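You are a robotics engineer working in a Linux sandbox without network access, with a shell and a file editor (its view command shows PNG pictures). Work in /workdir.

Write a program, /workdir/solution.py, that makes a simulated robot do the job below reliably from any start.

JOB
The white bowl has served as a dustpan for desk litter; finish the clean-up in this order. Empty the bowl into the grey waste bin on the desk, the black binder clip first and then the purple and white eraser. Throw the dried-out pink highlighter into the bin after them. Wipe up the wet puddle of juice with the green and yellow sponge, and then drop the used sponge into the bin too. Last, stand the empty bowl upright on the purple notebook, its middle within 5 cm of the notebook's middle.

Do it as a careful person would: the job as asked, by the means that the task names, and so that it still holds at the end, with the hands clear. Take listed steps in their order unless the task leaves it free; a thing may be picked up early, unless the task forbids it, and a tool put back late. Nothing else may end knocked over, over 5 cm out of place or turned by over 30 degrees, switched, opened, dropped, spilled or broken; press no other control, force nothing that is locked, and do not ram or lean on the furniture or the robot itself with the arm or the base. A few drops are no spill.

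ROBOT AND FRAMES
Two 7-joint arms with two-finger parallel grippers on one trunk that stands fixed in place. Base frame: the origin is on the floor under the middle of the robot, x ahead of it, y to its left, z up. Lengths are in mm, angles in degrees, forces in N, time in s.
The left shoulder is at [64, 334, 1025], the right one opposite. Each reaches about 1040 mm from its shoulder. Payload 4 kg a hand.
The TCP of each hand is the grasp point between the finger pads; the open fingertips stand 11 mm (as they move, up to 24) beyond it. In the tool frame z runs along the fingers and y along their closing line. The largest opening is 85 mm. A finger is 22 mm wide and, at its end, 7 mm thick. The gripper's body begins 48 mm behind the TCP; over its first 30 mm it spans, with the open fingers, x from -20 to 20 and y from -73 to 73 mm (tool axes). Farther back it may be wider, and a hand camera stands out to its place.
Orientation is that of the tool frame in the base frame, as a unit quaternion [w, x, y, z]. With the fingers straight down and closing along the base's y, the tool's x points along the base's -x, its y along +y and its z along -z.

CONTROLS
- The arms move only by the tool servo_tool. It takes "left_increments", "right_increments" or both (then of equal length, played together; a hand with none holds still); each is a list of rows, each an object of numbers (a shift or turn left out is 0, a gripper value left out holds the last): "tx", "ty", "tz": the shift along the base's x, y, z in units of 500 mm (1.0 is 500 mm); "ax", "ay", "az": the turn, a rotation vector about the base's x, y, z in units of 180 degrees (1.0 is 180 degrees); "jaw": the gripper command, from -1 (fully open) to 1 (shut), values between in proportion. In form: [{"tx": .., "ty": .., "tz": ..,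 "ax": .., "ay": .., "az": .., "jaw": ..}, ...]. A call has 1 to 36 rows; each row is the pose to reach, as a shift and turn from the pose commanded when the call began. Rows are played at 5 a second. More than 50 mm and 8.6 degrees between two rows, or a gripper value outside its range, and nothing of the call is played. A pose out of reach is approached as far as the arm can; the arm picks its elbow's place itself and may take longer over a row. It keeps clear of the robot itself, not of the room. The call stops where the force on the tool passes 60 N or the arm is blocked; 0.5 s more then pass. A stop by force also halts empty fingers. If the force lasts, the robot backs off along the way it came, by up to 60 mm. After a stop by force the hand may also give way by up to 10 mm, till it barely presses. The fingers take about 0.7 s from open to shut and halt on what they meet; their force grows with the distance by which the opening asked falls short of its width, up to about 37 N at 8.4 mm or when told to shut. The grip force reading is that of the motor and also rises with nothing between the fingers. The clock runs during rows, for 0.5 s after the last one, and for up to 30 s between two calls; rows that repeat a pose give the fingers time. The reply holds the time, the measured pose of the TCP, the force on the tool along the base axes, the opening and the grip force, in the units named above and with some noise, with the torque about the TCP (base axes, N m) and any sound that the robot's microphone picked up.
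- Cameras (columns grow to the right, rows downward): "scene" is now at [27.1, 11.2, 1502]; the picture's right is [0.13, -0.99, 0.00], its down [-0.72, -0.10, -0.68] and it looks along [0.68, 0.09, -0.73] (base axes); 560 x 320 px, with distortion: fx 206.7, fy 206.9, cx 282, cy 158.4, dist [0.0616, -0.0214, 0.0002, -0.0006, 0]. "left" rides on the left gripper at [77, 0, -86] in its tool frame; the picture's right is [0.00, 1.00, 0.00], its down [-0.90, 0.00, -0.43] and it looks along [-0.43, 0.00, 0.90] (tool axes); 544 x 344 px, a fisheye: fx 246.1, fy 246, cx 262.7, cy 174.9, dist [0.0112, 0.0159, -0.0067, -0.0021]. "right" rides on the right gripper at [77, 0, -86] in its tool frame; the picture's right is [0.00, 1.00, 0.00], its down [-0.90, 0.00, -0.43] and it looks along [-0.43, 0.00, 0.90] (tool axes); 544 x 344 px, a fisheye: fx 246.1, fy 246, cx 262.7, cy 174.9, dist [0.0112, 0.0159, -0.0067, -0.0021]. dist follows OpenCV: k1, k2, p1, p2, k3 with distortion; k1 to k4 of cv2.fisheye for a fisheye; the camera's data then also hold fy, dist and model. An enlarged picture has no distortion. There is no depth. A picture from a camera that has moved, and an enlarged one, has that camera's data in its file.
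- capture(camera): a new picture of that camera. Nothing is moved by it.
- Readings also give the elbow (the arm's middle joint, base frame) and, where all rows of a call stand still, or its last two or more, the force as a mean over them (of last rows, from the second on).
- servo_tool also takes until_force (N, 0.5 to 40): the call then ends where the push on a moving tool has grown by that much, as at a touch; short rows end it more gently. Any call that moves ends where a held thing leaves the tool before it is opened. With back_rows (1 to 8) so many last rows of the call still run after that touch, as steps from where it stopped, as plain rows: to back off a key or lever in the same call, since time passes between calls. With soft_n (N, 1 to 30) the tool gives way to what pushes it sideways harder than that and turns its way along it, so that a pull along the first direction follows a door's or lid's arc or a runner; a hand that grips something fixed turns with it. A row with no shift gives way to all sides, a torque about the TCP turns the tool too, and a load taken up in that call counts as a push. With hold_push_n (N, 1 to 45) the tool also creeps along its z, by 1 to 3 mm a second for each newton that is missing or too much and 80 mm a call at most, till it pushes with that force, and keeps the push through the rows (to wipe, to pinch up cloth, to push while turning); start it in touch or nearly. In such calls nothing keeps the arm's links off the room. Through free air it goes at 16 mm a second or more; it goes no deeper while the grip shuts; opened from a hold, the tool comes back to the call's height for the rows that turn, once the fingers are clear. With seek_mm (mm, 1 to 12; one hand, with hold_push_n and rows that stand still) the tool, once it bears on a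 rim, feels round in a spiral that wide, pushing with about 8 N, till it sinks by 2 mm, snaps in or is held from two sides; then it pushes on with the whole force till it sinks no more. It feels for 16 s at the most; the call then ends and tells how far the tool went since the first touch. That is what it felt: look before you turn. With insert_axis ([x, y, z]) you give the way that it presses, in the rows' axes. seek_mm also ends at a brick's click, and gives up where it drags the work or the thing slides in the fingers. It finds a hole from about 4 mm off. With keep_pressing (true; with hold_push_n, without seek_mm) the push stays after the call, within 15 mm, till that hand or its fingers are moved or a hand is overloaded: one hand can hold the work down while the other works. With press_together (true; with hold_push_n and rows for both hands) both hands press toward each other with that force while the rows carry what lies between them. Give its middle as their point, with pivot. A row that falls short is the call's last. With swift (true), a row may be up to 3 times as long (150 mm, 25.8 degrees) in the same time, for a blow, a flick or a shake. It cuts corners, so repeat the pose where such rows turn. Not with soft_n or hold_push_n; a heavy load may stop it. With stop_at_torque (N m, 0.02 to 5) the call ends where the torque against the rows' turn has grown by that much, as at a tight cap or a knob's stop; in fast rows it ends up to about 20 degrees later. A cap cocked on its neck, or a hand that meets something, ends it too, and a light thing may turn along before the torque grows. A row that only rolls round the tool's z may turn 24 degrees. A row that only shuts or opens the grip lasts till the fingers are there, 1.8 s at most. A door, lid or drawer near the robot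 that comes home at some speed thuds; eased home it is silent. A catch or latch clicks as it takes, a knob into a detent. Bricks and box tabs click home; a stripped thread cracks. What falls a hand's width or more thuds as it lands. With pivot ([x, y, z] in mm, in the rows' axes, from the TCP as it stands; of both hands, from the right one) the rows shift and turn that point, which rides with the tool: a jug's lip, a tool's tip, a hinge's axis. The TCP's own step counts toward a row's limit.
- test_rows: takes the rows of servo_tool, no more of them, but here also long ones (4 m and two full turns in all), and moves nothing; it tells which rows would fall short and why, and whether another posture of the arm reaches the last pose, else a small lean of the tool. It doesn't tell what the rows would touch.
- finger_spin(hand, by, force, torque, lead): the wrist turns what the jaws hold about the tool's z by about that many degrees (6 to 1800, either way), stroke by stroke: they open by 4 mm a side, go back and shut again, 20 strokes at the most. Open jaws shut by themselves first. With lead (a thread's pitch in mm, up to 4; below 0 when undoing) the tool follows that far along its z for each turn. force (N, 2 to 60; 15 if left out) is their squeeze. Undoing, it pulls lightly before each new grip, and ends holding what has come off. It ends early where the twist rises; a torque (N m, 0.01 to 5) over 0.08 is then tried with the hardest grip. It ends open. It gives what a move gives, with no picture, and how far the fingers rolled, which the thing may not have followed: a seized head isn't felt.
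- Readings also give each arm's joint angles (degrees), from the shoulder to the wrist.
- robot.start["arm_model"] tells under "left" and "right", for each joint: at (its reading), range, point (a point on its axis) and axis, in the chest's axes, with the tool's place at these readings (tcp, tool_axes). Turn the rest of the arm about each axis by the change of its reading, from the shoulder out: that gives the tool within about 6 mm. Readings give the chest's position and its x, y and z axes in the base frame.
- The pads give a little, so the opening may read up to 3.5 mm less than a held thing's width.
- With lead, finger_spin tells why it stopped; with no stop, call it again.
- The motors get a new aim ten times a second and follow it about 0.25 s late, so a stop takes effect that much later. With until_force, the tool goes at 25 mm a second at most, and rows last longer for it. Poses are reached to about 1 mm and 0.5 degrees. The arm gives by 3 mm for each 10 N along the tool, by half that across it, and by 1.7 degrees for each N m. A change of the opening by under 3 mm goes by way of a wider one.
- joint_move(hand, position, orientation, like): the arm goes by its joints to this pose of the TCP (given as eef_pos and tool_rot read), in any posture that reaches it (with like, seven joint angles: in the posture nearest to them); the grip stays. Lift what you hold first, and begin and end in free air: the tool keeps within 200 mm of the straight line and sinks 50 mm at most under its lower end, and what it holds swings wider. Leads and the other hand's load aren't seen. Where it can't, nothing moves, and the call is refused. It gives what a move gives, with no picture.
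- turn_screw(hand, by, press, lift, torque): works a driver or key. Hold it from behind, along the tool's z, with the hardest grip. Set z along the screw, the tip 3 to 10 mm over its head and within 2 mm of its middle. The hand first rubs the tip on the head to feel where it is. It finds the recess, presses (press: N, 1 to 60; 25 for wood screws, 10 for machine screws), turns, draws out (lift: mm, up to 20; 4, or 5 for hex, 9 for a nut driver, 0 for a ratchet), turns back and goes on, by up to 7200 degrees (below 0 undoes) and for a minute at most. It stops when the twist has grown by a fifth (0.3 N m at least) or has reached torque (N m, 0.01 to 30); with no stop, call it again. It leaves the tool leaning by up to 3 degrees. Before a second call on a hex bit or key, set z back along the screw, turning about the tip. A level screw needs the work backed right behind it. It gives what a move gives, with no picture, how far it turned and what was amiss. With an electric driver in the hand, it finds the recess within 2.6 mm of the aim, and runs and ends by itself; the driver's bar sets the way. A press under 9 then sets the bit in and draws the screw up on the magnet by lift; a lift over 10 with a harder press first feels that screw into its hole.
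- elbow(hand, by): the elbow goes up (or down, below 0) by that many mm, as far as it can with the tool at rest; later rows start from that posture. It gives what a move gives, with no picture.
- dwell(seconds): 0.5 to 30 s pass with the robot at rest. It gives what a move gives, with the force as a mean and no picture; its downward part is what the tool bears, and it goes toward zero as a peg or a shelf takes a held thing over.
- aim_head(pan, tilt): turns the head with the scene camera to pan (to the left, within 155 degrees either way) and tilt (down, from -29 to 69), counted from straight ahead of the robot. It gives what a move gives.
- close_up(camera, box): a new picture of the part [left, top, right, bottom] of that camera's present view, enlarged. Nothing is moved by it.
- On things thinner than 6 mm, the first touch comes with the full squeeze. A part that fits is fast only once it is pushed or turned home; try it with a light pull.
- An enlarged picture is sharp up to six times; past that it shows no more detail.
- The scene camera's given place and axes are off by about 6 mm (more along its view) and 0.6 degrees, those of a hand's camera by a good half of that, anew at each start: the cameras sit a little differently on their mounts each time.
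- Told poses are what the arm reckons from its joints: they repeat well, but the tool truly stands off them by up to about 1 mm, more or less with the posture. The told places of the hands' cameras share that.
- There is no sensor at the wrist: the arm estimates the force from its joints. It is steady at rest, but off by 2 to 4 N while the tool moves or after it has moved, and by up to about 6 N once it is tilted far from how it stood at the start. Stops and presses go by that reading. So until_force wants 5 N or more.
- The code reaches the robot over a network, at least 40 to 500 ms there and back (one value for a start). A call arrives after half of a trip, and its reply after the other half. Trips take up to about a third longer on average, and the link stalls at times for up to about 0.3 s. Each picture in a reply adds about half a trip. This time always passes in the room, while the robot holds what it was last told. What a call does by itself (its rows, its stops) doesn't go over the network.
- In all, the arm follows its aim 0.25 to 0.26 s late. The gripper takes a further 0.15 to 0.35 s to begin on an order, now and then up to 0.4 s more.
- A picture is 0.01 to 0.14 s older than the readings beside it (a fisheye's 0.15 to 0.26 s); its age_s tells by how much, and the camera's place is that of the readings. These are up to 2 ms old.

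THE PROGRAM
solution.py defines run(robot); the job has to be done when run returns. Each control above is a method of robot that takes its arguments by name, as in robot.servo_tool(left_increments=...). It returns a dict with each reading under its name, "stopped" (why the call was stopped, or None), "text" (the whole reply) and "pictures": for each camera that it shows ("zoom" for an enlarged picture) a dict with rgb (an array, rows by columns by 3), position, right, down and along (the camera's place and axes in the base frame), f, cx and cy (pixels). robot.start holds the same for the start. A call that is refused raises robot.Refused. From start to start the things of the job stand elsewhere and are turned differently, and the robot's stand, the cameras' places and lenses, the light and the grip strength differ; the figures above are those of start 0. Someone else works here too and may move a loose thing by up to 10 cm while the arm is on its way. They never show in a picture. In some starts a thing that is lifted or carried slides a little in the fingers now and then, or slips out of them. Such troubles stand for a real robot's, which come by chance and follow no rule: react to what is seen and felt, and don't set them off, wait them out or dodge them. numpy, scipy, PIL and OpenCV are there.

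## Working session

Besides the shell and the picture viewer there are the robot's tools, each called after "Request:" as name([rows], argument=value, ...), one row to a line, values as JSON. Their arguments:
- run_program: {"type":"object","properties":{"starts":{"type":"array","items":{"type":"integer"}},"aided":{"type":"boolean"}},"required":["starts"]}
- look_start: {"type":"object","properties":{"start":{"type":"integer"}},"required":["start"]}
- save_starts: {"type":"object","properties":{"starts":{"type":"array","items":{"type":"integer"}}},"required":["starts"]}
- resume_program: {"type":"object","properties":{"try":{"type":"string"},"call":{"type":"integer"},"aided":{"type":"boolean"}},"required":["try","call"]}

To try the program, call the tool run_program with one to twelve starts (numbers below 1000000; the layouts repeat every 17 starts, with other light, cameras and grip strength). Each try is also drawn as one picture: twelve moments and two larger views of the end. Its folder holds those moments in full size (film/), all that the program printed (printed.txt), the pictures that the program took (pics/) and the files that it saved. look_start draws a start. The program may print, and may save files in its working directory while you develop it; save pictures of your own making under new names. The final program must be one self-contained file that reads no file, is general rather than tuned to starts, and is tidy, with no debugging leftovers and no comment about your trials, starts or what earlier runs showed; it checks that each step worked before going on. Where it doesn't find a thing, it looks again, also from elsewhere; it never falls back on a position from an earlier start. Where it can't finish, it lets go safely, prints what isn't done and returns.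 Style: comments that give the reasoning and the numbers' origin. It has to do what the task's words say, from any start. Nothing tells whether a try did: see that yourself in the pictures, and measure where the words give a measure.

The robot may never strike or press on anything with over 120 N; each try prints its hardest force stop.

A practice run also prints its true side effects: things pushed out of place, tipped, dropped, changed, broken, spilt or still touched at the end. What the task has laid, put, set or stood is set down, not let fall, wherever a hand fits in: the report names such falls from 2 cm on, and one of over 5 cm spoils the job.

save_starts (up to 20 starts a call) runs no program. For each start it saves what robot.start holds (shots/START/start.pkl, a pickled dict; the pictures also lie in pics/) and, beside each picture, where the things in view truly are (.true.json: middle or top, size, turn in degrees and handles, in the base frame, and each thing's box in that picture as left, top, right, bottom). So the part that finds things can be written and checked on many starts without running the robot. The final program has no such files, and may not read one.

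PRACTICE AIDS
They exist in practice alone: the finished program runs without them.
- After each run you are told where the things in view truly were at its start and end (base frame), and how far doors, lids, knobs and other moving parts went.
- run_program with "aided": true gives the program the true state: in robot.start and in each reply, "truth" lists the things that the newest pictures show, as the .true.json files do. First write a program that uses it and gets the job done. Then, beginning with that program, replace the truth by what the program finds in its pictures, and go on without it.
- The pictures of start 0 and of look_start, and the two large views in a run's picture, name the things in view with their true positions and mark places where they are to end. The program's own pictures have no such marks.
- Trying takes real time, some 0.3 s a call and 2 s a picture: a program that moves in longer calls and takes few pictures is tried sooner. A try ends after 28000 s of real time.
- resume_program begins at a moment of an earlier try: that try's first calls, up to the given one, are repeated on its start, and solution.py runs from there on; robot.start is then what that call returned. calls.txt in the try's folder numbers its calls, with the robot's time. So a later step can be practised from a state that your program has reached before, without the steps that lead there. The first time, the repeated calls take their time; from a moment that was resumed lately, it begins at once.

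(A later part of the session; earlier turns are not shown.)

```bash
cd /workdir && cat src/30_desk.py src/40_arm.py
```

```text
# ---------------------------------------------------------------- what stands where

def beyond(wall, centre, points):
    """How far points lie outside a convex round body on the desk (negative: inside)."""
    along = np.diff(wall, axis=0)
    normals = np.c_[along[:, 1], -along[:, 0]] / np.linalg.norm(along, axis=1, keepdims=True)
    section = np.stack([distance(points, centre), points[..., 2] - DESK_Z], axis=-1)
    return (section @ normals.T - (wall[:-1] * normals).sum(axis=1)).max(axis=-1)


class Desk:
    """The bin and the bowl as solids; whatever else has never been seen as bare wood counts as clutter."""

    CELL = 4.0

    def __init__(self):
        self.bin = self.bowl = None
        self.bare = np.zeros([len(np.arange(*WORK_AREA[k:k + 2], self.CELL)) for k in (0, 2)], bool)
        self.clutter_distance = np.full(self.bare.shape, 100.0)

    def cells(self, points):
        index = np.round((points[..., :2] - WORK_AREA[::2]) / self.CELL).astype(int)
        return tuple(np.moveaxis(np.clip(index, 0, np.array(self.bare.shape) - 1), -1, 0))

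    def note_bare(self, picture):
        view = TopView(picture, WORK_AREA, DESK_Z, self.CELL)
        view.seen &= distance(view.points, picture.position) < 1.2 * (picture.position[2] - DESK_Z)     # flat views err
        flat = (is_wood(view.colour) | is_juice(view.colour)) & view.seen
        self.bare |= ndimage.binary_opening(flat, iterations=3)       # specks of wood colour are no desk
        self.bare &= ~((is_green(view.colour) | is_pink(view.colour) & (view.light > -0.55)) & view.seen)

    def map_clutter(self, without=None):
        """Work out the distances to the clutter, leaving out the (blob, size) that is to be gripped."""
        spots = np.moveaxis(np.indices(self.bare.shape), 0, -1) * self.CELL + WORK_AREA[::2]
        clutter = ~self.bare & np.maximum.accumulate(self.bare, axis=0)     # before the desk's edge is only air
        if self.bowl is not None:
            clutter &= distance(spots, self.bowl) > BOWL_RADIUS + 20        # it hides a little of the desk round it
        if without:
            blob, size = without
            local = (spots - blob.centre) @ np.column_stack([direction(blob.angle), direction(blob.angle + 90)])
            clutter &= (abs(local) > np.array(size[:2]) / 2 + 16).any(axis=-1)
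        clutter = ndimage.binary_opening(clutter)
        self.clutter_distance = self.CELL * (ndimage.distance_transform_edt(~clutter) - ndimage.distance_transform_edt(clutter))

    def in_bowl(self, point):
        return self.bowl is not None and distance(point, self.bowl) < BOWL_RADIUS - 12

    def share_bare(self, point, radius):
        return self.bare[self.cells(circle(point, radius, DESK_Z))].mean()

    def holds(self, point):
        """Whether something seen at this point lies in the bowl or on the desk, rather than in the clutter or on the floor."""
        return self.in_bowl(point) or distance(point, self.bin) > BIN_FOOT_RADIUS and self.share_bare(point, 60) > 0.3

    def gaps(self, points, radii, mind_bowl=True):
        """For sets of spheres, the least gap to (what is below, the bowl's outside, the bin, the clutter).

        The first sphere of a set is at the TCP; if it is over the bowl, the bowl's hollow is what is below.
        """
        height = points[..., 2] - DESK_Z
        below, bowl = height, np.full(height.shape, np.inf)
        if self.bowl is not None and mind_bowl:
            over = distance(points[..., :1, :], self.bowl) < BOWL_RADIUS
            below = np.where(over, np.maximum(height - BOWL_HEIGHT, -beyond(BOWL_INSIDE, self.bowl, points)), height)
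            bowl = np.where(over, np.inf, beyond(BOWL_OUTSIDE, self.bowl, points))
        clutter = np.maximum(self.clutter_distance[self.cells(points)], height - CLUTTER_HEIGHT)
        return (np.stack([below, bowl, beyond(BIN_OUTSIDE, self.bin, points), clutter], axis=-1) - radii[..., None]).min(axis=-2)


# ---------------------------------------------------------------- the arms

UPPER_ARM, FOREARM, WRIST = 420.8, 314.3, 309.5     # from the arm's model; the last is from the wrist joint to the TCP
CAMERA = np.array([77.0, 0.0, -86.0])               # in the tool frame
WIDE_OPEN = 85.0
HOVER = 100.0           # from this far back a thing fills the camera's view, and the fingers are over the bowl's rim
CARRY_Z = BIN_TOP + 115                             # a thing that swings down in the fingers still clears the bin
GUARD = 8.0             # N; twice what the force reading wanders while the tool moves
# Gaps to (what is below, the bowl, the bin, the clutter). Needed is about the error of their measured places.
# The clutter's map is drawn too large and too high, so it only weighs against a pose. The bin is so light
# that a touch would not be felt, hence its wide berth.
GAPS_NEEDED, GAPS_WANTED = np.array([0.5, 3.0, 7.0, -np.inf]), np.array([2.5, 10.0, 25.0, 12.0])
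LEANS = np.vstack([(0, 0)] + [lean * direction(np.arange(0, 360, 30)) for lean in (7, 14, 22, 30)])


def tilt(poses):
    return Rotation.from_rotvec(poses[..., 4:5] * (0, 1, 0) - poses[..., 5:6] * (1, 0, 0), degrees=True)


def orientation(poses):
    return tilt(poses) * about_vertical(poses[..., 3]) * Rotation.from_rotvec((0, np.pi, 0))


def backed(poses, by):
    """Poses drawn back along the fingers."""
    back = tilt(poses).apply(UP) * np.expand_dims(by, -1)
    return poses + np.concatenate([back, 0 * back], axis=-1)


def carried(grasp, centre, target, turn):
    """The pose that brings a thing, gripped at `grasp` with its middle at `centre`, to `target`, turned but as level as it was."""
    turning = about_vertical(turn)
    return np.r_[target + turning.apply(grasp[:3] - centre), grasp[3] + turn, turning.apply([*grasp[4:], 0])[:2]]


def spaced(waypoints, step):
    """Poses along straight legs, within the 50 mm and 8.6 degrees that a row may take."""
    poses = []
    for a, b in zip(waypoints, waypoints[1:]):
        count = int(max(np.linalg.norm(b[:3] - a[:3]) / step, (abs(b[3] - a[3]) + np.linalg.norm(b[4:] - a[4:])) / 8)) + 1
        poses.extend(np.linspace(a, b, count + 1)[1:])
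    return np.array(poses)


def fingertip(opening):
    """How far the tips stand beyond the TCP: they swing on 57 mm links, from 11 mm when open to 25 mm when shut."""
    return np.sqrt(57.1**2 - (opening / 2 - 4.9)**2) - 32


def finger(opening, side):
    """The corners of one finger and its links, in the tool frame."""
    tip, pad, link = fingertip(opening), opening / 2, 62 + opening / 8
    outline = np.array([(11, pad, tip), (11, pad + 7, tip), (11, pad + 13, tip - 18), (11, pad, tip - 38),
                        (11, pad + 14, tip - 34), (14, pad + 32, tip - 48), (17, (pad + 32 + link) / 2, (tip - 113) / 2),
                        (20, link, -65), (20, link, -85)])
    return np.vstack([outline * (1, side, 1), outline * (-1, side, 1)])


def hand_shape(opening):
    """Spheres (x, y, z, radius) in the tool frame: TCP, fingers, the boxes on the body (camera among them), body and wrist."""
    boxes = [(x, side * y, z) for side in (-1, 1) for x, y, z in
             ((-57, 17, -80), (-57, 17, -120), (80, 13, -78), (98, 13, -92), (90, 13, -112), (72, 46, -135), (72, 46, -160))]
    corners = np.vstack([(0, 0, 0), finger(opening, 1), finger(opening, -1), boxes])
    rounds = [(0, 0, z, radius) for z, radius in ((-95, 38), (-130, 40), (-165, 44), (-195, 44), (-225, 46), (-265, 54), (-310, 60))]
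    return np.vstack([np.c_[corners, np.zeros(len(corners))], rounds])


class Arm:
    """One arm: what it can reach, how it gets there without touching anything, and its camera."""

    def __init__(self, robot, name, desk):
        self.robot, self.name, self.desk = robot, name, desk
        self.side = 1 if name == 'left' else -1
        self.shoulder = np.array([60.0, 330.0 * self.side, 1025.0])
        self.mount_error = np.zeros(6)
        self.held = None
        self.heard_thud = False         # since the last grip
        self.read(robot.start)

    def read(self, reply):
        position, (w, x, y, z) = np.array(reply[self.name + '_eef_pos'], float), reply[self.name + '_tool_rot']
        turn = Rotation.from_quat([x, y, z, w])
        back = turn.apply(-UP)
        self.pose = np.r_[position, 0, direction(heading(back)) * np.degrees(np.arctan2(np.hypot(*back[:2]), back[2]))]
        # The last joint tells roughly how far the hand is wound up, which settles the yaw's whole turns.
        self.joints = reply[self.name + '_joint angles']
        rough = heading(position - self.shoulder) + self.side * (180 - self.joints[6])
        self.pose[3] = rough + wrap(heading((tilt(self.pose).inv() * turn).apply([-1, 0, 0])) - rough)
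        self.opening, self.elbow = reply[self.name + '_gripper_width'], np.array(reply[self.name + '_elbow'])
        self.heard_thud |= 'thud' in reply['text']

    # -- planning

    def posture(self, poses):
        """Wrist and elbow, with the elbow at its highest, and whether the joints allow the poses with some to spare."""
        wrist = backed(poses, WRIST)[..., :3]
        stretch = np.linalg.norm(wrist - self.shoulder, axis=-1, keepdims=True)
        line = (wrist - self.shoulder) / stretch
        upward = (UP - line * line[..., 2:]) / np.sqrt(1 - line[..., 2:]**2)
        along = np.minimum((UPPER_ARM**2 - FOREARM**2 + stretch**2) / (2 * stretch), UPPER_ARM)
        elbow = self.shoulder + along * line + np.sqrt(UPPER_ARM**2 - along**2) * upward
        forearm = tilt(poses).inv().apply(wrist - elbow)
        bend = np.degrees(np.arctan2(np.hypot(forearm[..., 0], forearm[..., 1]), -forearm[..., 2]))
        twist = poses[..., 3] - heading(forearm) - 180 * self.side
        # The limits are 243 to 735 mm, 117 and 175 degrees; under 16 degrees of bend the servo swings the elbow about.
        return wrist, elbow, (abs(stretch[..., 0] - 505) < 205) & (bend > 19) & (bend < 108) & (abs(twist) < 152)

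    def gaps(self, poses, opening, mind_bowl=True):
        """The gaps (see Desk.gaps) that hand, load and forearm leave at each pose."""
        shape = hand_shape(opening)
        if self.held:
            shape = np.vstack([shape, np.c_[self.held.corners, np.zeros(len(self.held.corners))]])
        wrist, elbow, _ = self.posture(poses)
        points = np.concatenate([poses[:, None, :3] + shape[:, :3] @ orientation(poses).inv().as_matrix(),
                                 np.linspace(wrist, elbow, 7, axis=1)[:, 1:]], axis=1)
        return self.desk.gaps(points, np.r_[shape[:, 3], [48] * 6], mind_bowl)

    def strain(self, poses, opening, mind_bowl=True):
        """A cost for each pose: nothing where all gaps are as wanted, infinite where it won't do."""
        gaps = self.gaps(poses, opening, mind_bowl)
        short = np.maximum(1 - gaps / GAPS_WANTED, 0)
        cost = short[:, :3]**2 @ (10, 10, 20) + 2 * short[:, 3]
        return np.where(self.posture(poses)[2] & (gaps > GAPS_NEEDED).all(axis=1), cost, np.inf)

    def effort(self, poses):
        """A small cost that favours an upright hand and little turning."""
        lean = np.hypot(poses[:, 4], poses[:, 5])
        return 0.06 * lean + 0.006 * lean**2 + 0.004 * abs(poses[:, 3] - self.pose[3])

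    def yaws(self, angle, period):
        """All yaws of the form angle + k period that the last joint might allow."""
        return angle % period + np.arange(-period, 360 + period, period) + min(0, 360 * self.side)

    def within_reach(self, pose):
        """The pose, with the wrist leaned towards the shoulder and the hand unwound as far as the reach asks for."""
        home = direction(heading(self.shoulder - pose[:3]))
        changes = sorted(itertools.product(range(-15, 50, 5), range(-60, 61, 15)), key=lambda c: abs(c[0]) + abs(c[1]) / 3)
        options = pose + [(0, 0, 0, turn, *lean * home) for lean, turn in changes]
        return options[self.posture(options)[2].argmax()]

    def route(self, goal):
        """Waypoints to the goal: straight if that is clear, else by way of points above the ends, set off from the bin."""
        def detours(end):
            away = direction(heading(end[:2] - self.desk.bin))
            return [[]] + [[self.within_reach(np.r_[end[:2] + push * away, max(end[2], CARRY_Z), end[3:]])] for push in (0, 50, 100)]

        def cost(waypoints):
            poses = spaced([self.pose, *waypoints], 20)
            tight = np.maximum(1 - self.gaps(poses, max(self.opening, 40)).min(axis=1) / 35, 0)
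            return (tight**2).sum() + 0.004 * len(poses)

        return min((up + down + [goal] for up in detours(self.pose) for down in detours(goal)), key=cost)

    # -- moving

    def servo(self, poses, opening=None, **options):
        """Play poses; tells whether the last one was reached. Twenty rows a call keep a turn under half a circle."""
        for first in range(0, len(poses), 20):
            part = poses[first:first + 20]
            steps = np.c_[(part[:, :3] - self.pose[:3]) / 500, (orientation(part) * orientation(self.pose).inv()).as_rotvec() / np.pi]
            rows = [dict(zip(('tx', 'ty', 'tz', 'ax', 'ay', 'az'), map(float, step))) for step in steps]
            if opening is not None:
                rows[0]['jaw'] = 1 - 2 * opening / WIDE_OPEN
            reply = self.robot.servo_tool(**{self.name + '_increments': rows}, **options)
            self.read(reply)
            if reply['stopped'] or np.linalg.norm(self.pose[:3] - part[-1, :3]) > 12:
                return False
        return True

    def move(self, waypoints, opening=None, step=45, **options):
        """Follow straight legs. The last pose is repeated, since arm and pictures both lag by a quarter of a second."""
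        poses = spaced([self.pose, *waypoints], step)
        return self.servo(np.vstack([poses, poses[-1], poses[-1]]), opening, **options)

    def grip(self, opening):
        reply = self.robot.servo_tool(**{self.name + '_increments': [{'jaw': 1 - 2 * opening / WIDE_OPEN}] * 3})
        self.read(reply)

    def unwind_shoulder(self):
        """With the second joint bent backwards, the servo turns the first one into its stop instead of straightening out."""
        if self.joints[1] < -3 and self.pose[2] > CARRY_Z and not self.held:
            x, y, z, w = map(float, orientation(self.pose).as_quat())
            with contextlib.suppress(self.robot.Refused):
                self.read(self.robot.joint_move(hand=self.name, position=self.pose[:3].tolist(), orientation=[w, x, y, z],
                                                like=[0, 10, 0, *self.joints[3:]]))

    def go(self, goal, opening=None):
        """Travel through free air. The servo lets the elbow sag, so it is raised again: the plans count on that."""
        self.unwind_shoulder()
        self.move(self.route(goal), opening)
        if np.linalg.norm(self.pose[:3] - goal[:3]) > 12:
            raise Mishap('the %s arm was stopped on its way' % self.name)
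        if self.elbow[2] < self.posture(self.pose)[1][2] - 25:
            self.read(self.robot.elbow(hand=self.name, by=200))

    # -- looking

    def hide_in(self, picture):
        """Leave the arm out of another camera's picture: its white, round links would pass for the bin or the bowl."""
        joints = [self.shoulder, self.elbow, backed(self.pose, WRIST)[:3], backed(self.pose, 30)[:3]]
        for start, end, radius in zip(joints, joints[1:], (65, 55, 45)):
            stations = np.linspace(start, end, 7)
            for k in range(6):
                picture.hide((stations[k:k + 2, None] + radius * CUBE).reshape(-1, 3))

    def picture(self):
        picture = Picture(self.robot.capture(camera=self.name)['pictures'][self.name], self.mount_error)
        for side in (-1, 1):
            picture.hide(self.pose[:3] + orientation(self.pose).apply(finger(self.opening, side)))
        if self.mount_error.any():      # only a calibrated camera is true enough to draw the map
            self.desk.note_bare(picture)
        return picture

    def look_at(self, point, height, turn=0):
        """A picture of a point from about `height` above it, with the hand turned by about `turn` from where it is.

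        The point is kept near the line of the fingers, where neither they nor a held thing hide it.
        """
        slant = np.radians(7 if self.held else 15)
        poses = np.array([(0, 0, 0, yaw, *lean) for yaw in self.yaws(self.pose[3], 30) for lean in LEANS])
        sight = orientation(poses).apply([-np.sin(slant), 0, np.cos(slant)])
        poses[:, :3] = point + sight * height / sight[:, 2:] - orientation(poses).apply(CAMERA)
        cost = self.strain(poses, WIDE_OPEN) + 10 * np.hypot(sight[:, 0], sight[:, 1]) + 0.02 * abs(abs(poses[:, 3] - self.pose[3]) - turn)
        if np.isfinite(cost.min()):
            self.go(poses[cost.argmin()], None if self.held else WIDE_OPEN)
        return self.picture()
```

```bash
cd /workdir && cat src/50_job.py devtail.py build.sh
```

```text
# ---------------------------------------------------------------- the job

# All litter is gripped across its second size. opening: on the way down; squeeze: what the fingers are then told
# (the sponge gets about 6 N); slides: places along it that may be gripped; tips: heights of the fingertips over
# what it lies on, the best first (the sponge's stay high, so that they don't scrape the desk in wiping).
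Thing = namedtuple('Thing', 'name size find colour opening squeeze slides tips')
CLIP = Thing('binder clip', CLIP_SIZE, find_clip, None, 41, 0, (0,), np.arange(3, 14, 1.5))
ERASER = Thing('eraser', ERASER_SIZE, find_eraser, is_purple, 38, 0, (-8, 0, 8), np.arange(2.5, 17, 1.5))
HIGHLIGHTER = Thing('highlighter', HIGHLIGHTER_SIZE, find_highlighter, is_pink, 32, 0, range(-48, 49, 12), (3, 4.5, 6, 7.5))
SPONGE = Thing('sponge', SPONGE_SIZE, find_sponge, is_sponge, 82, 43, (-22, 0, 22), (12, 15))
BOWL = Thing('bowl', None, None, None, 36, 0, None, None)
# What a hand holds: its pose, the thing's middle and heading, and the opening, all at the grip; corners in the tool frame.
Held = namedtuple('Held', 'thing grasp centre angle width corners')

NOTEBOOK_TOP = DESK_Z + NOTEBOOK_SIZE[2]
# Out of the other arm's way and out of the scene camera's view of the desk; the left one keeps off the shelf.
PARKED = {'left': np.array([380.0, 400, 1170, 60, 0, 0]), 'right': np.array([300.0, -620, 1150, -140, 0, 0])}
# Points on each arm's side of the desk whose views, some 400 mm across, together cover it.
LOOKOUTS = {'left': ((480, 400), (640, 400), (500, -150)), 'right': ((500, -200), (680, -120), (500, -520), (680, -420))}
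ATTEMPTS = 10


class Job:
    def __init__(self, robot):
        self.robot, self.desk = robot, Desk()
        self.left, self.right = Arm(robot, 'left', self.desk), Arm(robot, 'right', self.desk)
        self.scene_error = np.zeros(6)
        self.sighted = {}               # the last sighting of each thing that has not been touched since
        self.blocked = []               # where the fingers met something unseen, such as a brush of the desk's colour
        self.notebook = None
        self.wet = np.empty((0, 2))     # points of the puddle that have not been seen dry

    # -- keeping track

    def scene(self):
        picture = Picture(self.robot.capture(camera='scene')['pictures']['scene'], self.scene_error)
        for arm in (self.left, self.right):
            arm.hide_in(picture)
        return picture

    def update(self, picture, accuracy):
        """Follow the bin and the bowl, which someone may move; a shift within the picture's accuracy is none."""
        for name, find in (('bin', find_bin), ('bowl', find_bowl)):
            place = getattr(self.desk, name)
            seen = place is not None and find(picture, square(place, 130))
            if seen and distance(seen.centre, place) > accuracy:
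                setattr(self.desk, name, seen.centre)
        return picture

    def watch(self):
        return self.update(self.scene(), 15)

    def views(self, arm, near):
        """Pictures from one place after another, beginning where the thing is most likely to be."""
        yield self.update(arm.look_at(np.r_[near[:2], DESK_Z], 430), 4)
        yield self.watch()
        for spot in LOOKOUTS[arm.name]:
            yield self.update(arm.look_at(np.r_[spot, DESK_Z], 430, turn=90), 4)

    def locate(self, thing, picture, box=WORK_AREA):
        if thing is BOWL:
            raised = self.notebook and find_bowl(picture, square(self.notebook.centre, 90), NOTEBOOK_TOP)
            return raised or find_bowl(picture, box)
        if thing is CLIP:       # the desk holds other small black things, so it has to lie where bare wood was
            seen = find_clip(picture, box, lambda spot: self.desk.in_bowl(spot) or self.desk.share_bare(spot, 10) > 0.9)
        else:
            seen = thing.find(picture, box, self.desk.holds)
        if seen and thing in (CLIP, ERASER) and not self.desk.in_bowl(seen.centre):     # it lies lower than was assumed
            z = DESK_Z + thing.size[2] / 2
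            return seen._replace(centre=picture.onto(np.r_[seen.centre, z + BOWL_FLOOR], z)[:2])
        return seen

    def search(self, arm, thing):
        near = self.desk.bowl if thing is BOWL and self.desk.bowl is not None else arm.pose
        seen = self.sighted.pop(thing.name, None) or first(self.locate(thing, picture) for picture in self.views(arm, near))
        if seen is None:
            raise NotDone('the %s is nowhere to be seen' % thing.name)
        return seen

    def look_into_bin(self, turn=0):
        """From 240 mm over the rim, which then fits the picture; the whole bottom shows from there."""
        for turn in (turn, 90):
            picture = self.right.look_at(np.r_[self.desk.bin, BIN_TOP - 60], 300, turn)
            if find_bin(picture, square(self.desk.bin, 130)):
                return self.update(picture, 0)
        raise Mishap('the bin is not where it was')

    def overviews(self):
        """Pictures that take no move of an arm. The hands start high over the desk and look straight down."""
        self.robot.aim_head(pan=0, tilt=50)
        yield self.left.picture()
        yield self.scene()
        yield self.right.picture()
        for pan in (-20, 20):
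            self.robot.aim_head(pan=pan, tilt=50)
            picture = self.scene()
            self.robot.aim_head(pan=0, tilt=50)
            yield picture

    def survey(self):
        """Find the bin and the bowl, and use them to learn how the right hand's and the scene's cameras sit."""
        waste_bin = first(map(find_bin, self.overviews()))
        if waste_bin is None:
            raise NotDone('the bin is nowhere to be seen')
        self.desk.bin = waste_bin.centre
        self.left.go(PARKED['left'])
        self.sighted[BOWL.name] = find_bowl(self.right.picture()) or find_bowl(self.scene())
        self.desk.bowl = self.search(self.right, BOWL).centre
        # Four quarter turns over the bowl, with the fingertips 45 mm over the bin's rim.
        bearing = heading(self.desk.bowl - self.right.shoulder[:2])
        yaws = bearing - np.array([45, 135, 225, 315])
        pictures = []
        for yaw in sorted(yaws, key=lambda yaw: abs(yaw - self.right.pose[3])):
            self.right.go(self.right.within_reach(np.r_[self.desk.bowl, BIN_TOP + 56, yaw, 0, 0]))
            pictures.append(self.update(self.right.picture(), 0))
        sightings = [(picture, find_bowl(picture, square(self.desk.bowl, 30))) for picture in pictures]
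        error, misfit = hand_camera_error(sightings) if all(bowl for _, bowl in sightings) else (None, np.inf)
        if misfit > 1.2:        # it is about 0.4 mm for a bowl that stays put
            self.desk.bowl = None
            raise Mishap('the bowl did not stay in its place')
        self.right.mount_error = error
        for picture in pictures:
            picture.calibrate(error)
            self.desk.note_bare(picture)
        self.update(pictures[-1], 0)
        for thing in (CLIP, HIGHLIGHTER, SPONGE):
            self.sighted[thing.name] = first(self.locate(thing, picture) for picture in reversed(pictures))
        self.wet = self.puddle_in(pictures)
        scene = self.scene()
        self.look_into_bin()
        pairs = [(np.r_[seen.centre, z], true) for seen, z, true in
                 ((find_bin(scene), BIN_TOP - 2, self.desk.bin), (find_bowl(scene), DESK_Z + BOWL_HEIGHT - 2, self.desk.bowl))
                 if seen and distance(seen.centre, true) < 35]
        if pairs:
            self.scene_error = scene_camera_error(scene, *map(np.array, zip(*pairs)))
        scene.calibrate(self.scene_error)
        self.notebook = find_notebook(scene)

    def puddle_in(self, pictures):
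        """The points of the largest wet patch in any of the pictures."""
        patches = [patch for picture in pictures for patch in find_juice(picture, WORK_AREA, self.desk.holds) if patch.area > 1000]
        return max(patches, key=lambda patch: patch.area).points if patches else np.empty((0, 2))

    # -- picking up

    def best_grasp(self, arm, poses, cost, thing):
        """The cheapest of the poses, with the open hand judged all the way down from the hover; None if none will do."""
        cost = cost + sum(8 * (distance(poses, spot) < 20) for spot in self.blocked) + arm.effort(poses) + np.max(
            [arm.strain(backed(poses, by), thing.opening, mind_bowl=thing is not BOWL) for by in (0, 30, 65, HOVER)], axis=0)
        return poses[cost.argmin()] if np.isfinite(cost.min()) else None

    def middle_of(self, thing, seen):
        if thing is BOWL:
            return np.r_[seen.centre, seen.points[0, 2] + 2 - BOWL_HEIGHT]        # the middle of its foot
        return np.r_[seen.centre, DESK_Z + BOWL_FLOOR * self.desk.in_bowl(seen.centre) + thing.size[2] / 2]

    def plan_pinch(self, thing, seen):
        """A grip across a thing, leaning and sliding along it as far as its neighbours ask for."""
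        arm, middle = self.right, self.middle_of(thing, seen)
        self.desk.map_clutter(without=(seen, thing.size))
        choices = np.array([(slide, tips, yaw, *lean) for slide, tips, yaw, lean in
                            itertools.product(thing.slides, thing.tips, arm.yaws(seen.angle, 180), LEANS)])
        poses = np.c_[middle + choices[:, :1] * np.r_[direction(seen.angle), 0], choices[:, 2:]]
        poses = backed(poses, fingertip(thing.size[1]) - thing.size[2] / 2 + choices[:, 1])
        return self.best_grasp(arm, poses, 0.04 * abs(choices[:, 0]) + 0.7 * (choices[:, 1] - thing.tips[0]), thing)

    def plan_rim_grip(self, thing, seen):
        """A grip on the bowl's wall: fingers leaning out by its 20 degrees, tips 31 mm deep. Shallower, the bowl droops and slides."""
        arm, middle = self.left, self.middle_of(thing, seen)
        self.desk.bowl = seen.centre
        self.desk.map_clutter()
        choices = np.array([(side, along, yaw) for side in range(0, 360, 15) for along in (-24, -12, 0, 12, 24)
                            for yaw in arm.yaws(side + 90, 180)])
        out, round_the_rim = direction(choices[:, 0]), direction(choices[:, 0] + 90)
        poses = np.c_[middle[:2] + 64 * out, np.full(len(out), middle[2] + BOWL_HEIGHT - 31),
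                      choices[:, 2], 20 * out + choices[:, 1:2] * round_the_rim]
        # Of equal sides, the one towards the shoulder leaves most reach for lifting the bowl over the bin.
        return self.best_grasp(arm, backed(poses, fingertip(10)), 0.01 * distance(poses, arm.shoulder), thing)

    def approach(self, arm, thing):
        """Hover over a thing until it is seen to be where it was expected; returns that sighting, its picture and the grasp."""
        plan = self.plan_rim_grip if thing is BOWL else self.plan_pinch
        seen, picture = self.search(arm, thing), None
        for _ in range(5):
            grasp = plan(thing, seen)
            if grasp is None:
                self.sighted[thing.name] = seen
                self.make_room(thing)
            hover = backed(grasp, HOVER)
            if picture is None or not np.allclose(arm.pose, hover, atol=10):
                arm.go(hover, thing.opening)
            if picture is not None:
                return seen, picture, grasp
            self.watch()
            picture = self.update(arm.picture(), 0)
            expected, seen = seen, self.locate(thing, picture, square(seen.centre, 120))
            if seen is None:
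                raise Mishap('the %s is not where it was' % thing.name)
            if distance(seen.centre, expected.centre) > 15 or abs(wrap(seen.angle - expected.angle, 180)) > 20:
                picture = None
        raise Mishap('the %s does not stay in its place' % thing.name)

    def make_room(self, thing):
        """Once the bowl is empty, the left hand may take it up early and wait with it low over the notebook."""
        if thing in (CLIP, ERASER, BOWL) or self.desk.bowl is None:
            raise Mishap('there is no room for the hand at the %s' % thing.name)
        self.attempt(self.left, BOWL, self.hold_over_notebook)
        raise Mishap('the bowl was in the way')

    def pick_up(self, arm, thing):
        if thing is BOWL:
            self.right.go(PARKED['right'])
        seen, picture, grasp = self.approach(arm, thing)
        arm.move([backed(grasp, 70), grasp], step=10, until_force=GUARD)
        if np.linalg.norm(arm.pose[:3] - grasp[:3]) > 5:
            self.blocked.append(grasp)
            raise Mishap('the fingers met something above the %s' % thing.name)
        arm.grip(thing.squeeze)
        arm.heard_thud, self.blocked = False, []
        middle = self.middle_of(thing, seen)
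        if thing is BOWL:
            corners = np.vstack([circle(middle, radius, middle[2] + height, 12) for radius, height in BOWL_OUTSIDE[[0, 2, 5]]])
        else:
            corners = middle + about_vertical(seen.angle).apply(np.array(list(itertools.product((-1, 0, 1), (-1, 1), (-1, 1)))) * thing.size / 2)
        arm.held = Held(thing, grasp, middle, seen.angle, arm.opening, orientation(grasp).inv().apply(corners - grasp[:3]))
        self.check_grip(arm)
        if thing is BOWL:
            self.desk.bowl = None
        rider = thing is CLIP and self.locate(ERASER, picture, square(seen.centre, 120))
        if rider and distance(rider.centre, seen.centre) < 45:
            self.shed(rider)
        else:
            arm.move([backed(grasp, HOVER) if thing is not BOWL else grasp + (0, 0, 60, 0, 0, 0)], step=25)
        self.check_grip(arm)

    def holding(self, arm):
        """Whether the thing is still in the hand. Shut fingers tell; the sponge, too soft for that, has to be seen."""
        if arm.held and arm.held.thing is SPONGE:
            patch = np.array([[(x, y, 0) for y in range(-12, 13, 4)] for x in range(-30, 31, 4)], float)
            colours, seen = arm.picture().sample(arm.pose[:3] + patch @ orientation(arm.pose).inv().as_matrix())
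            return (is_sponge(colours) & seen).mean() > 0.3
        return arm.held is not None and arm.opening > 1.5

    def check_grip(self, arm):
        if not self.holding(arm):
            raise Mishap('the %s is not in the hand' % arm.held.thing.name)

    def plan_shedding(self, held, eraser):
        """Lift clip and eraser 30 mm, turn them inside the bowl, then lean by 44 degrees towards the handles or across them.

        The eraser slides at about 35 degrees, and the lift lets the 40 mm long handles dip. The turn brings the lean
        to a side that is within reach and away from the bin.
        """
        handles = held.angle + 180 * (direction(held.angle) @ (eraser.centre - held.centre[:2]) < 0)
        pivot = np.r_[(held.centre[:2] + eraser.centre) / 2, DESK_Z]
        choices, paths = list(itertools.product(range(-180, 181, 20), SIDES, (0, 12))), []
        for turn, side, rise in choices:
            turning = [carried(held.grasp, pivot, pivot + 30 * UP, turn * part) for part in (0, 1 / 3, 2 / 3, 1)]
< truncated lines 260-278 >
...cture(), 0), square(eraser.centre, 120))
        if not self.sighted.get(ERASER.name):
            self.put_back(arm)
            raise Mishap('the eraser was not seen to stay behind')

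    def put_back(self, arm):
        """Set the held thing down where it was taken from, and draw back."""
        grasp, thing = arm.held.grasp, arm.held.thing
        arm.move(arm.route(grasp + (0, 0, 70, 0, 0, 0)))
        arm.move([grasp], step=5, until_force=GUARD)
        arm.held = None
        arm.grip(thing.opening)
        arm.move([backed(arm.pose, HOVER)], step=25)

    # -- what is done with a thing in the hand

    def in_bin(self, thing, picture):
        view = TopView(picture, square(self.desk.bin, BIN_RADIUS), DESK_Z + 12, 1.5)
        bottom = view.seen & (distance(view.points, self.desk.bin) < BIN_FOOT_RADIUS)
        if thing is CLIP:       # black on the dark bottom: only its wires show, as thin lines well above the grain
            lines = cv2.morphologyEx(view.light, cv2.MORPH_TOPHAT, view.disc(5))[bottom]
            return bottom.any() and lines.max() > 0.08 + 2.5 * np.percentile(lines, 90)
        return bool(view.blobs(thing.colour(view.colour) & bottom, 3, 2, 150))

    def landed_in_bin(self, thing):
        """What is too dark to be seen in there has still landed in it if it was heard to fall and the bin was under the hand."""
        spot = self.right.pose
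        return (self.in_bin(thing, self.look_into_bin())
                or self.right.heard_thud and distance(spot, self.desk.bin) < BIN_FOOT_RADIUS
                or self.in_bin(thing, self.look_into_bin(turn=90)))

    def throw_away(self):
        arm = self.right
        held = arm.held
        self.watch()
        self.look_into_bin()
        poses = np.array([(*self.desk.bin, BIN_TOP + above, yaw, *lean) for above in range(30, 100, 15)
                          for yaw in arm.pose[3] + np.arange(-60, 61, 30) for lean in LEANS])
        poses[:, :2] -= orientation(poses).apply(held.corners.mean(axis=0))[:, :2]
        cost = arm.strain(poses, WIDE_OPEN) + arm.effort(poses) + 0.05 * poses[:, 2]
        if not np.isfinite(cost.min()):
            raise NotDone('the bin is out of reach')
        arm.go(poses[cost.argmin()])
        self.check_grip(arm)
        arm.held = None
        arm.grip(WIDE_OPEN)
        if not self.landed_in_bin(held.thing):
            raise Mishap('the %s is not to be seen in the bin' % held.thing.name)

    def plan_lanes(self):
        """Poses at the ends of lanes that cover the wet points, in the direction that is clearest and shortest.

        The sponge goes broadside, pushed by a finger, and laps over the puddle's edge and over the last lane.
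        """
        arm, best = self.right, (np.inf, None)
        held = arm.held
        self.desk.map_clutter(without=(Blob(held.centre[:2], held.angle), SPONGE_SIZE))
        for angle, lap in itertools.product(arm.yaws(held.grasp[3], 15), (18, 8)):
            turn = angle - held.grasp[3]
            across, along = direction(held.angle + turn), direction(held.angle + turn + 90)
            u, v = self.wet @ along, self.wet @ across
            spare = max(np.ptp(v) / 2 + lap - SPONGE_SIZE[0] / 2, 0)
            lanes = (v.min() + v.max()) / 2 + np.linspace(-spare, spare, int(np.ceil(spare / 25)) + 1)
            ends = (u.min() + 12 - lap, u.max() - 12 + lap)
            spots = [lane * across + end * along for k, lane in enumerate(lanes) for end in ends[::(-1)**k]]
            poses = np.array([carried(held.grasp, held.centre, np.r_[spot, held.centre[2]], turn) for spot in spots])
            way = spaced([poses[0] + (0, 0, 60, 0, 0, 0), *poses], 20) + (0, 0, GAPS_WANTED[0], 0, 0, 0)
            cost = arm.strain(way, held.width).max() + 0.02 * len(way) + arm.effort(poses)[0] - 0.1 * lap
            best = min(best, (cost, poses), key=lambda option: option[0])
        return best[1]

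    def check_puddle(self, turn):
        """Keep of the wet points those that are not seen as dry wood, and add whatever juice shows round them."""
        middle = self.wet.mean(axis=0)
        picture = self.update(self.right.look_at(np.r_[middle, DESK_Z], 330, turn), 0)
        colours, seen = picture.sample(np.c_[self.wet, np.full(len(self.wet), DESK_Z)][None], cv2.GaussianBlur(picture.colour, (0, 0), 1.5))
        unsure = self.wet[~(seen & (is_wood(colours) | is_juice(colours)))[0]]
        patches = find_juice(picture, square(middle, 130), lambda spot: self.desk.share_bare(spot, 10) > 0.9)
        self.wet = np.vstack([unsure] + [patch.points for patch in patches])
        return len(self.wet) * 1.5**2 > 60      # less is a drop

    def wipe(self):
        arm = self.right
        if not len(self.wet):
            self.wet = next(filter(len, (self.puddle_in([picture]) for picture in self.views(arm, arm.pose))), self.wet)
        if not len(self.wet):
            raise NotDone('the puddle is nowhere to be seen')
        self.check_puddle(0)
        for round_ in range(5):
            self.watch()
            poses = self.plan_lanes()
            if poses is None:
                self.make_room(SPONGE)
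            arm.go(poses[0] + (0, 0, 45, 0, 0, 0))
            if arm.move([poses[0] - (0, 0, 8, 0, 0, 0)], step=5, until_force=5):
                raise Mishap('the sponge did not touch the desk')
            # There and back again, at 60 mm a second and with a light push.
            for pose in [*poses[1:], *poses[-2::-1]]:
                if not arm.move([np.r_[pose[:2], arm.pose[2], pose[3:]]], step=12, hold_push_n=5):
                    raise Mishap('the wiping was stopped')
            arm.move([arm.pose + (0, 0, 80, 0, 0, 0)], step=25)
            self.check_grip(arm)
            if not self.check_puddle(90 * (round_ % 2)):
                return
        raise NotDone('some juice is left')

    def hold_over_notebook(self):
        """Bring the bowl to 50 mm over the notebook's middle; returns the pose that would stand it there."""
        arm = self.left
        held, pose = arm.held, None
        for _ in range(4):
            seen = find_notebook(self.watch()) or find_notebook(arm.picture())
            if pose is not None and (seen is None or distance(seen.centre, self.notebook.centre) < 15):
                return pose
            self.notebook = seen or self.notebook or first(map(find_notebook, self.views(arm, np.array(LOOKOUTS['left'][0]))))
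            if self.notebook is None:
                raise NotDone('the notebook is nowhere to be seen')
            poses = np.array([carried(held.grasp, held.centre, np.r_[self.notebook.centre, NOTEBOOK_TOP], turn)
                              for turn in range(-240, 241, 15)])
            self.desk.clutter_distance[:] = 100      # the notebook itself is all that lies under bowl and hand
            # The hand comes from the robot's side if it can: beyond the notebook stand a shelf and a bottle.
            cost = (np.max([arm.strain(poses + (0, 0, up, 0, 0, 0), held.thing.opening) for up in (0, 50, 120)], axis=0)
                    + arm.effort(poses) + 0.04 * poses[:, 0])
            if not np.isfinite(cost.min()):
                raise NotDone('the notebook is out of reach')
            pose = poses[cost.argmin()]
            arm.go(pose + (0, 0, 50, 0, 0, 0))
            self.check_grip(arm)
        raise Mishap('the notebook does not stay in its place')

    def stand_bowl(self):
        arm = self.left
        pose = self.hold_over_notebook()
        # The bowl droops in the fingers and so lands up to 15 mm early; a stop above that may be noise and is tried again.
        for _ in range(3):
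            if arm.move([pose - (0, 0, 12, 0, 0, 0)], step=3, until_force=5):
                raise Mishap('the bowl did not touch the notebook')
            if arm.pose[2] < pose[2] + 15:
                break
        arm.held = None
        arm.grip(BOWL.opening)
        arm.move([backed(arm.pose, HOVER)], step=20)
        for turn in (0, 90):
            picture = arm.look_at(np.r_[self.notebook.centre, NOTEBOOK_TOP], 400, turn)
            notebook = find_notebook(picture)
            self.notebook = notebook or self.notebook
            self.sighted[BOWL.name] = bowl = self.locate(BOWL, picture)
            if bowl and notebook and distance(bowl.centre, notebook.centre) < 35:       # 50 are allowed
                return
        raise Mishap('the bowl is not seen upright on the middle of the notebook')

    # -- the order of things

    def recover(self, arm):
        """After a mishap, draw the hand back from the desk; tells whether what it held has slipped into the bin."""
        lost = arm.held and not self.holding(arm) and arm.held.thing
        if lost:
            arm.held = None
        if arm.pose[2] < DESK_Z + HOVER:
            arm.move([backed(arm.pose, HOVER)], lost.opening if lost else None, step=20)
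        return lost and arm is self.right and arm.pose[2] > BIN_TOP and self.landed_in_bin(lost)

    def attempt(self, arm, thing, use):
        """Get hold of a thing and use it; after a miss, a slip or a surprise, look for it anew and begin again."""
        reason = None
        for _ in range(ATTEMPTS):
            try:
                if reason and self.recover(arm) and use == self.throw_away:
                    return None
                if thing and not arm.held:
                    self.pick_up(arm, thing)
                return use()
            except Mishap as mishap:
                reason = str(mishap)
                print('Trying again:', reason)
        raise NotDone(reason)

    def steps(self):
        return [('find the bin and the bowl', self.right, None, self.survey),
                ('put the binder clip into the bin', self.right, CLIP, self.throw_away),
                ('put the eraser into the bin', self.right, ERASER, self.throw_away),
                ('throw the highlighter into the bin', self.right, HIGHLIGHTER, self.throw_away),
                ('wipe up the juice', self.right, SPONGE, self.wipe),
                ('drop the sponge into the bin', self.right, SPONGE, self.throw_away),
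                ('stand the bowl on the notebook', self.left, BOWL, self.stand_bowl)]

    def clear_hands(self):
        for arm in (self.right, self.left):
            try:
                if self.holding(arm):
                    self.put_back(arm)
                arm.held = None
                if self.desk.bin is not None:
                    arm.go(PARKED[arm.name])
            except (Mishap, self.robot.Refused) as trouble:
                print('The %s arm stays where it is: %s' % (arm.name, trouble))


def run(robot):
    job = Job(robot)
    to_do = job.steps()
    try:
        while to_do:
            job.attempt(*to_do[0][1:])
            print('Done:', to_do.pop(0)[0])
    except (NotDone, Mishap, robot.Refused) as trouble:
        print('Giving up: %s. Not done: %s.' % (trouble, '; '.join(step[0] for step in to_do)))
    job.clear_hands()


# ================================================================ development only
import pickle as _pickle, traceback as _tb, time as _time
SIDES = _SIDES if '_SIDES' in globals() else range(-90, 91, 30)
_LOG = []
_PICS = []
def _f(a):
    return '[' + ' '.join('%.0f' % x if abs(x) > 20 else '%.1f' % x for x in np.ravel(a)) + ']'
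class _Proxy:
    def __init__(s, r):
        s.r = r; s.start = r.start; s.Refused = r.Refused; s.n = 0; s.clock = 0; s.T = {}; s.last = r.start
    def __getattr__(s, k):
        fn = getattr(s.r, k)
        def call(**kw):
            r = fn(**kw); s.n += 1
            for t in r.get('truth', []): s.T[t['name']] = t
            who = '<'.join(f.name for f in _tb.extract_stack()[-2:-8:-1] if f.name not in ('attempt', 'run', '_run', '<genexpr>', '<module>', '_call'))
            if k == 'capture':
                _PICS.append((s.n, kw['camera'], who, r['pictures'][kw['camera']], {a: b for a, b in s.last.items() if a not in ('pictures', 'arm_model')}))
                _LOG.append('%3d pic#%d %s %s' % (s.n, len(_PICS) - 1, kw['camera'], who))
            else:
                s.clock = r.get('clock', s.clock); s.last = r
                h = kw.get('hand') or ('left' if 'left_increments' in kw else 'right')
                extra = [l for l in r['text'].split('\n') if not l.startswith(('left_', 'right_', 'chest', 'head', 'clock', 'left joints', 'right joints'))]
                _LOG.append('%3d t%.0f %s %s n%d %s pos%s w%.1f f%.0f F%s q%s e%s %s' % (s.n, s.clock, h[0], who, len(kw.get(h + '_increments', [])), {a: b for a, b in kw.items() if 'incr' not in a and a != 'hand'} or '',
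                    _f(r[h + '_eef_pos']), r[h + '_gripper_width'], r[h + '_finger_force'], _f(r[h + '_contact_force']), _f(r[h + '_joint angles']), _f(r[h + '_elbow']), (' | '.join(extra))[:300]))
            return r
        return call
def _spy(cls, name, show):
    old = getattr(cls, name)
    def _call(self, *a, **k):
        r = old(self, *a, **k)
        try: _LOG.append('      %s: %s' % (name, show(self, r, *a, **k)))
        except Exception as e: _LOG.append('      %s: log error %r' % (name, e))
        return r
    setattr(cls, name, _call)
def _blob(b): return None if b is None else '%s a%.0f %s' % (_f(b.centre), b.angle, '' if b.length is None else '%.0fx%.0f' % (b.length, b.width))
_spy(Job, 'locate', lambda s, r, t, *a: '%s %s' % (t.name, _blob(r)))
_spy(Job, 'update', lambda s, r, *a: 'bin %s bowl %s' % (_f(s.desk.bin), None if s.desk.bowl is None else _f(s.desk.bowl)))
_spy(Job, 'best_grasp', lambda s, r, arm, p, c, t: None if r is None else '%s gaps %s' % (_f(r), _f(np.min([arm.gaps(backed(r, b)[None], t.opening, t is not BOWL)[0] for b in (0, 30, 65, 100)], axis=0))))
_spy(Job, 'in_bin', lambda s, r, t, p: '%s %s' % (t.name, r))
_spy(Job, 'check_puddle', lambda s, r, t: 'wet %.0f' % (len(s.wet) * 2.25))
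_spy(Job, 'plan_lanes', lambda s, r: None if r is None else ' '.join(map(_f, r)))
_spy(Job, 'survey', lambda s, r: 'err %s scene %s book %s wet %d' % (_f(s.right.mount_error), _f(s.scene_error), _blob(s.notebook), len(s.wet) * 2.25))
_spy(Arm, 'route', lambda s, r, g: '%s gaps %s' % (' '.join(map(_f, r)), _f(s.gaps(spaced([s.pose, *r], 20), max(s.opening, 40)).min(axis=0))))
_run, _print = run, print
def print(*a):
    _LOG.append('>>> ' + ' '.join(map(str, a)))
    if not str(a[0]).startswith('Done'): _print(*a)
def run(robot):
    p = _Proxy(robot); t = _time.process_time()
    try:
        _run(p)
    except Exception:
        _LOG.append(_tb.format_exc()); _print(_tb.format_exc()[-700:])
    _print('steps done', sum(l.startswith('>>> Done') for l in _LOG), 'clock', p.clock, 'cpu %.0f' % (_time.process_time() - t))
    open('log.txt', 'w').write('\n'.join(_LOG) + '\n'); _pickle.dump(_PICS, open('pics.pkl', 'wb'))
#!/bin/bash
cd /workdir
if [ "$1" = final ]; then cat src/*.py > solution.py; else cat src/*.py devtail.py > solution.py; fi
python3 -c "import solution" && wc -l solution.py
```

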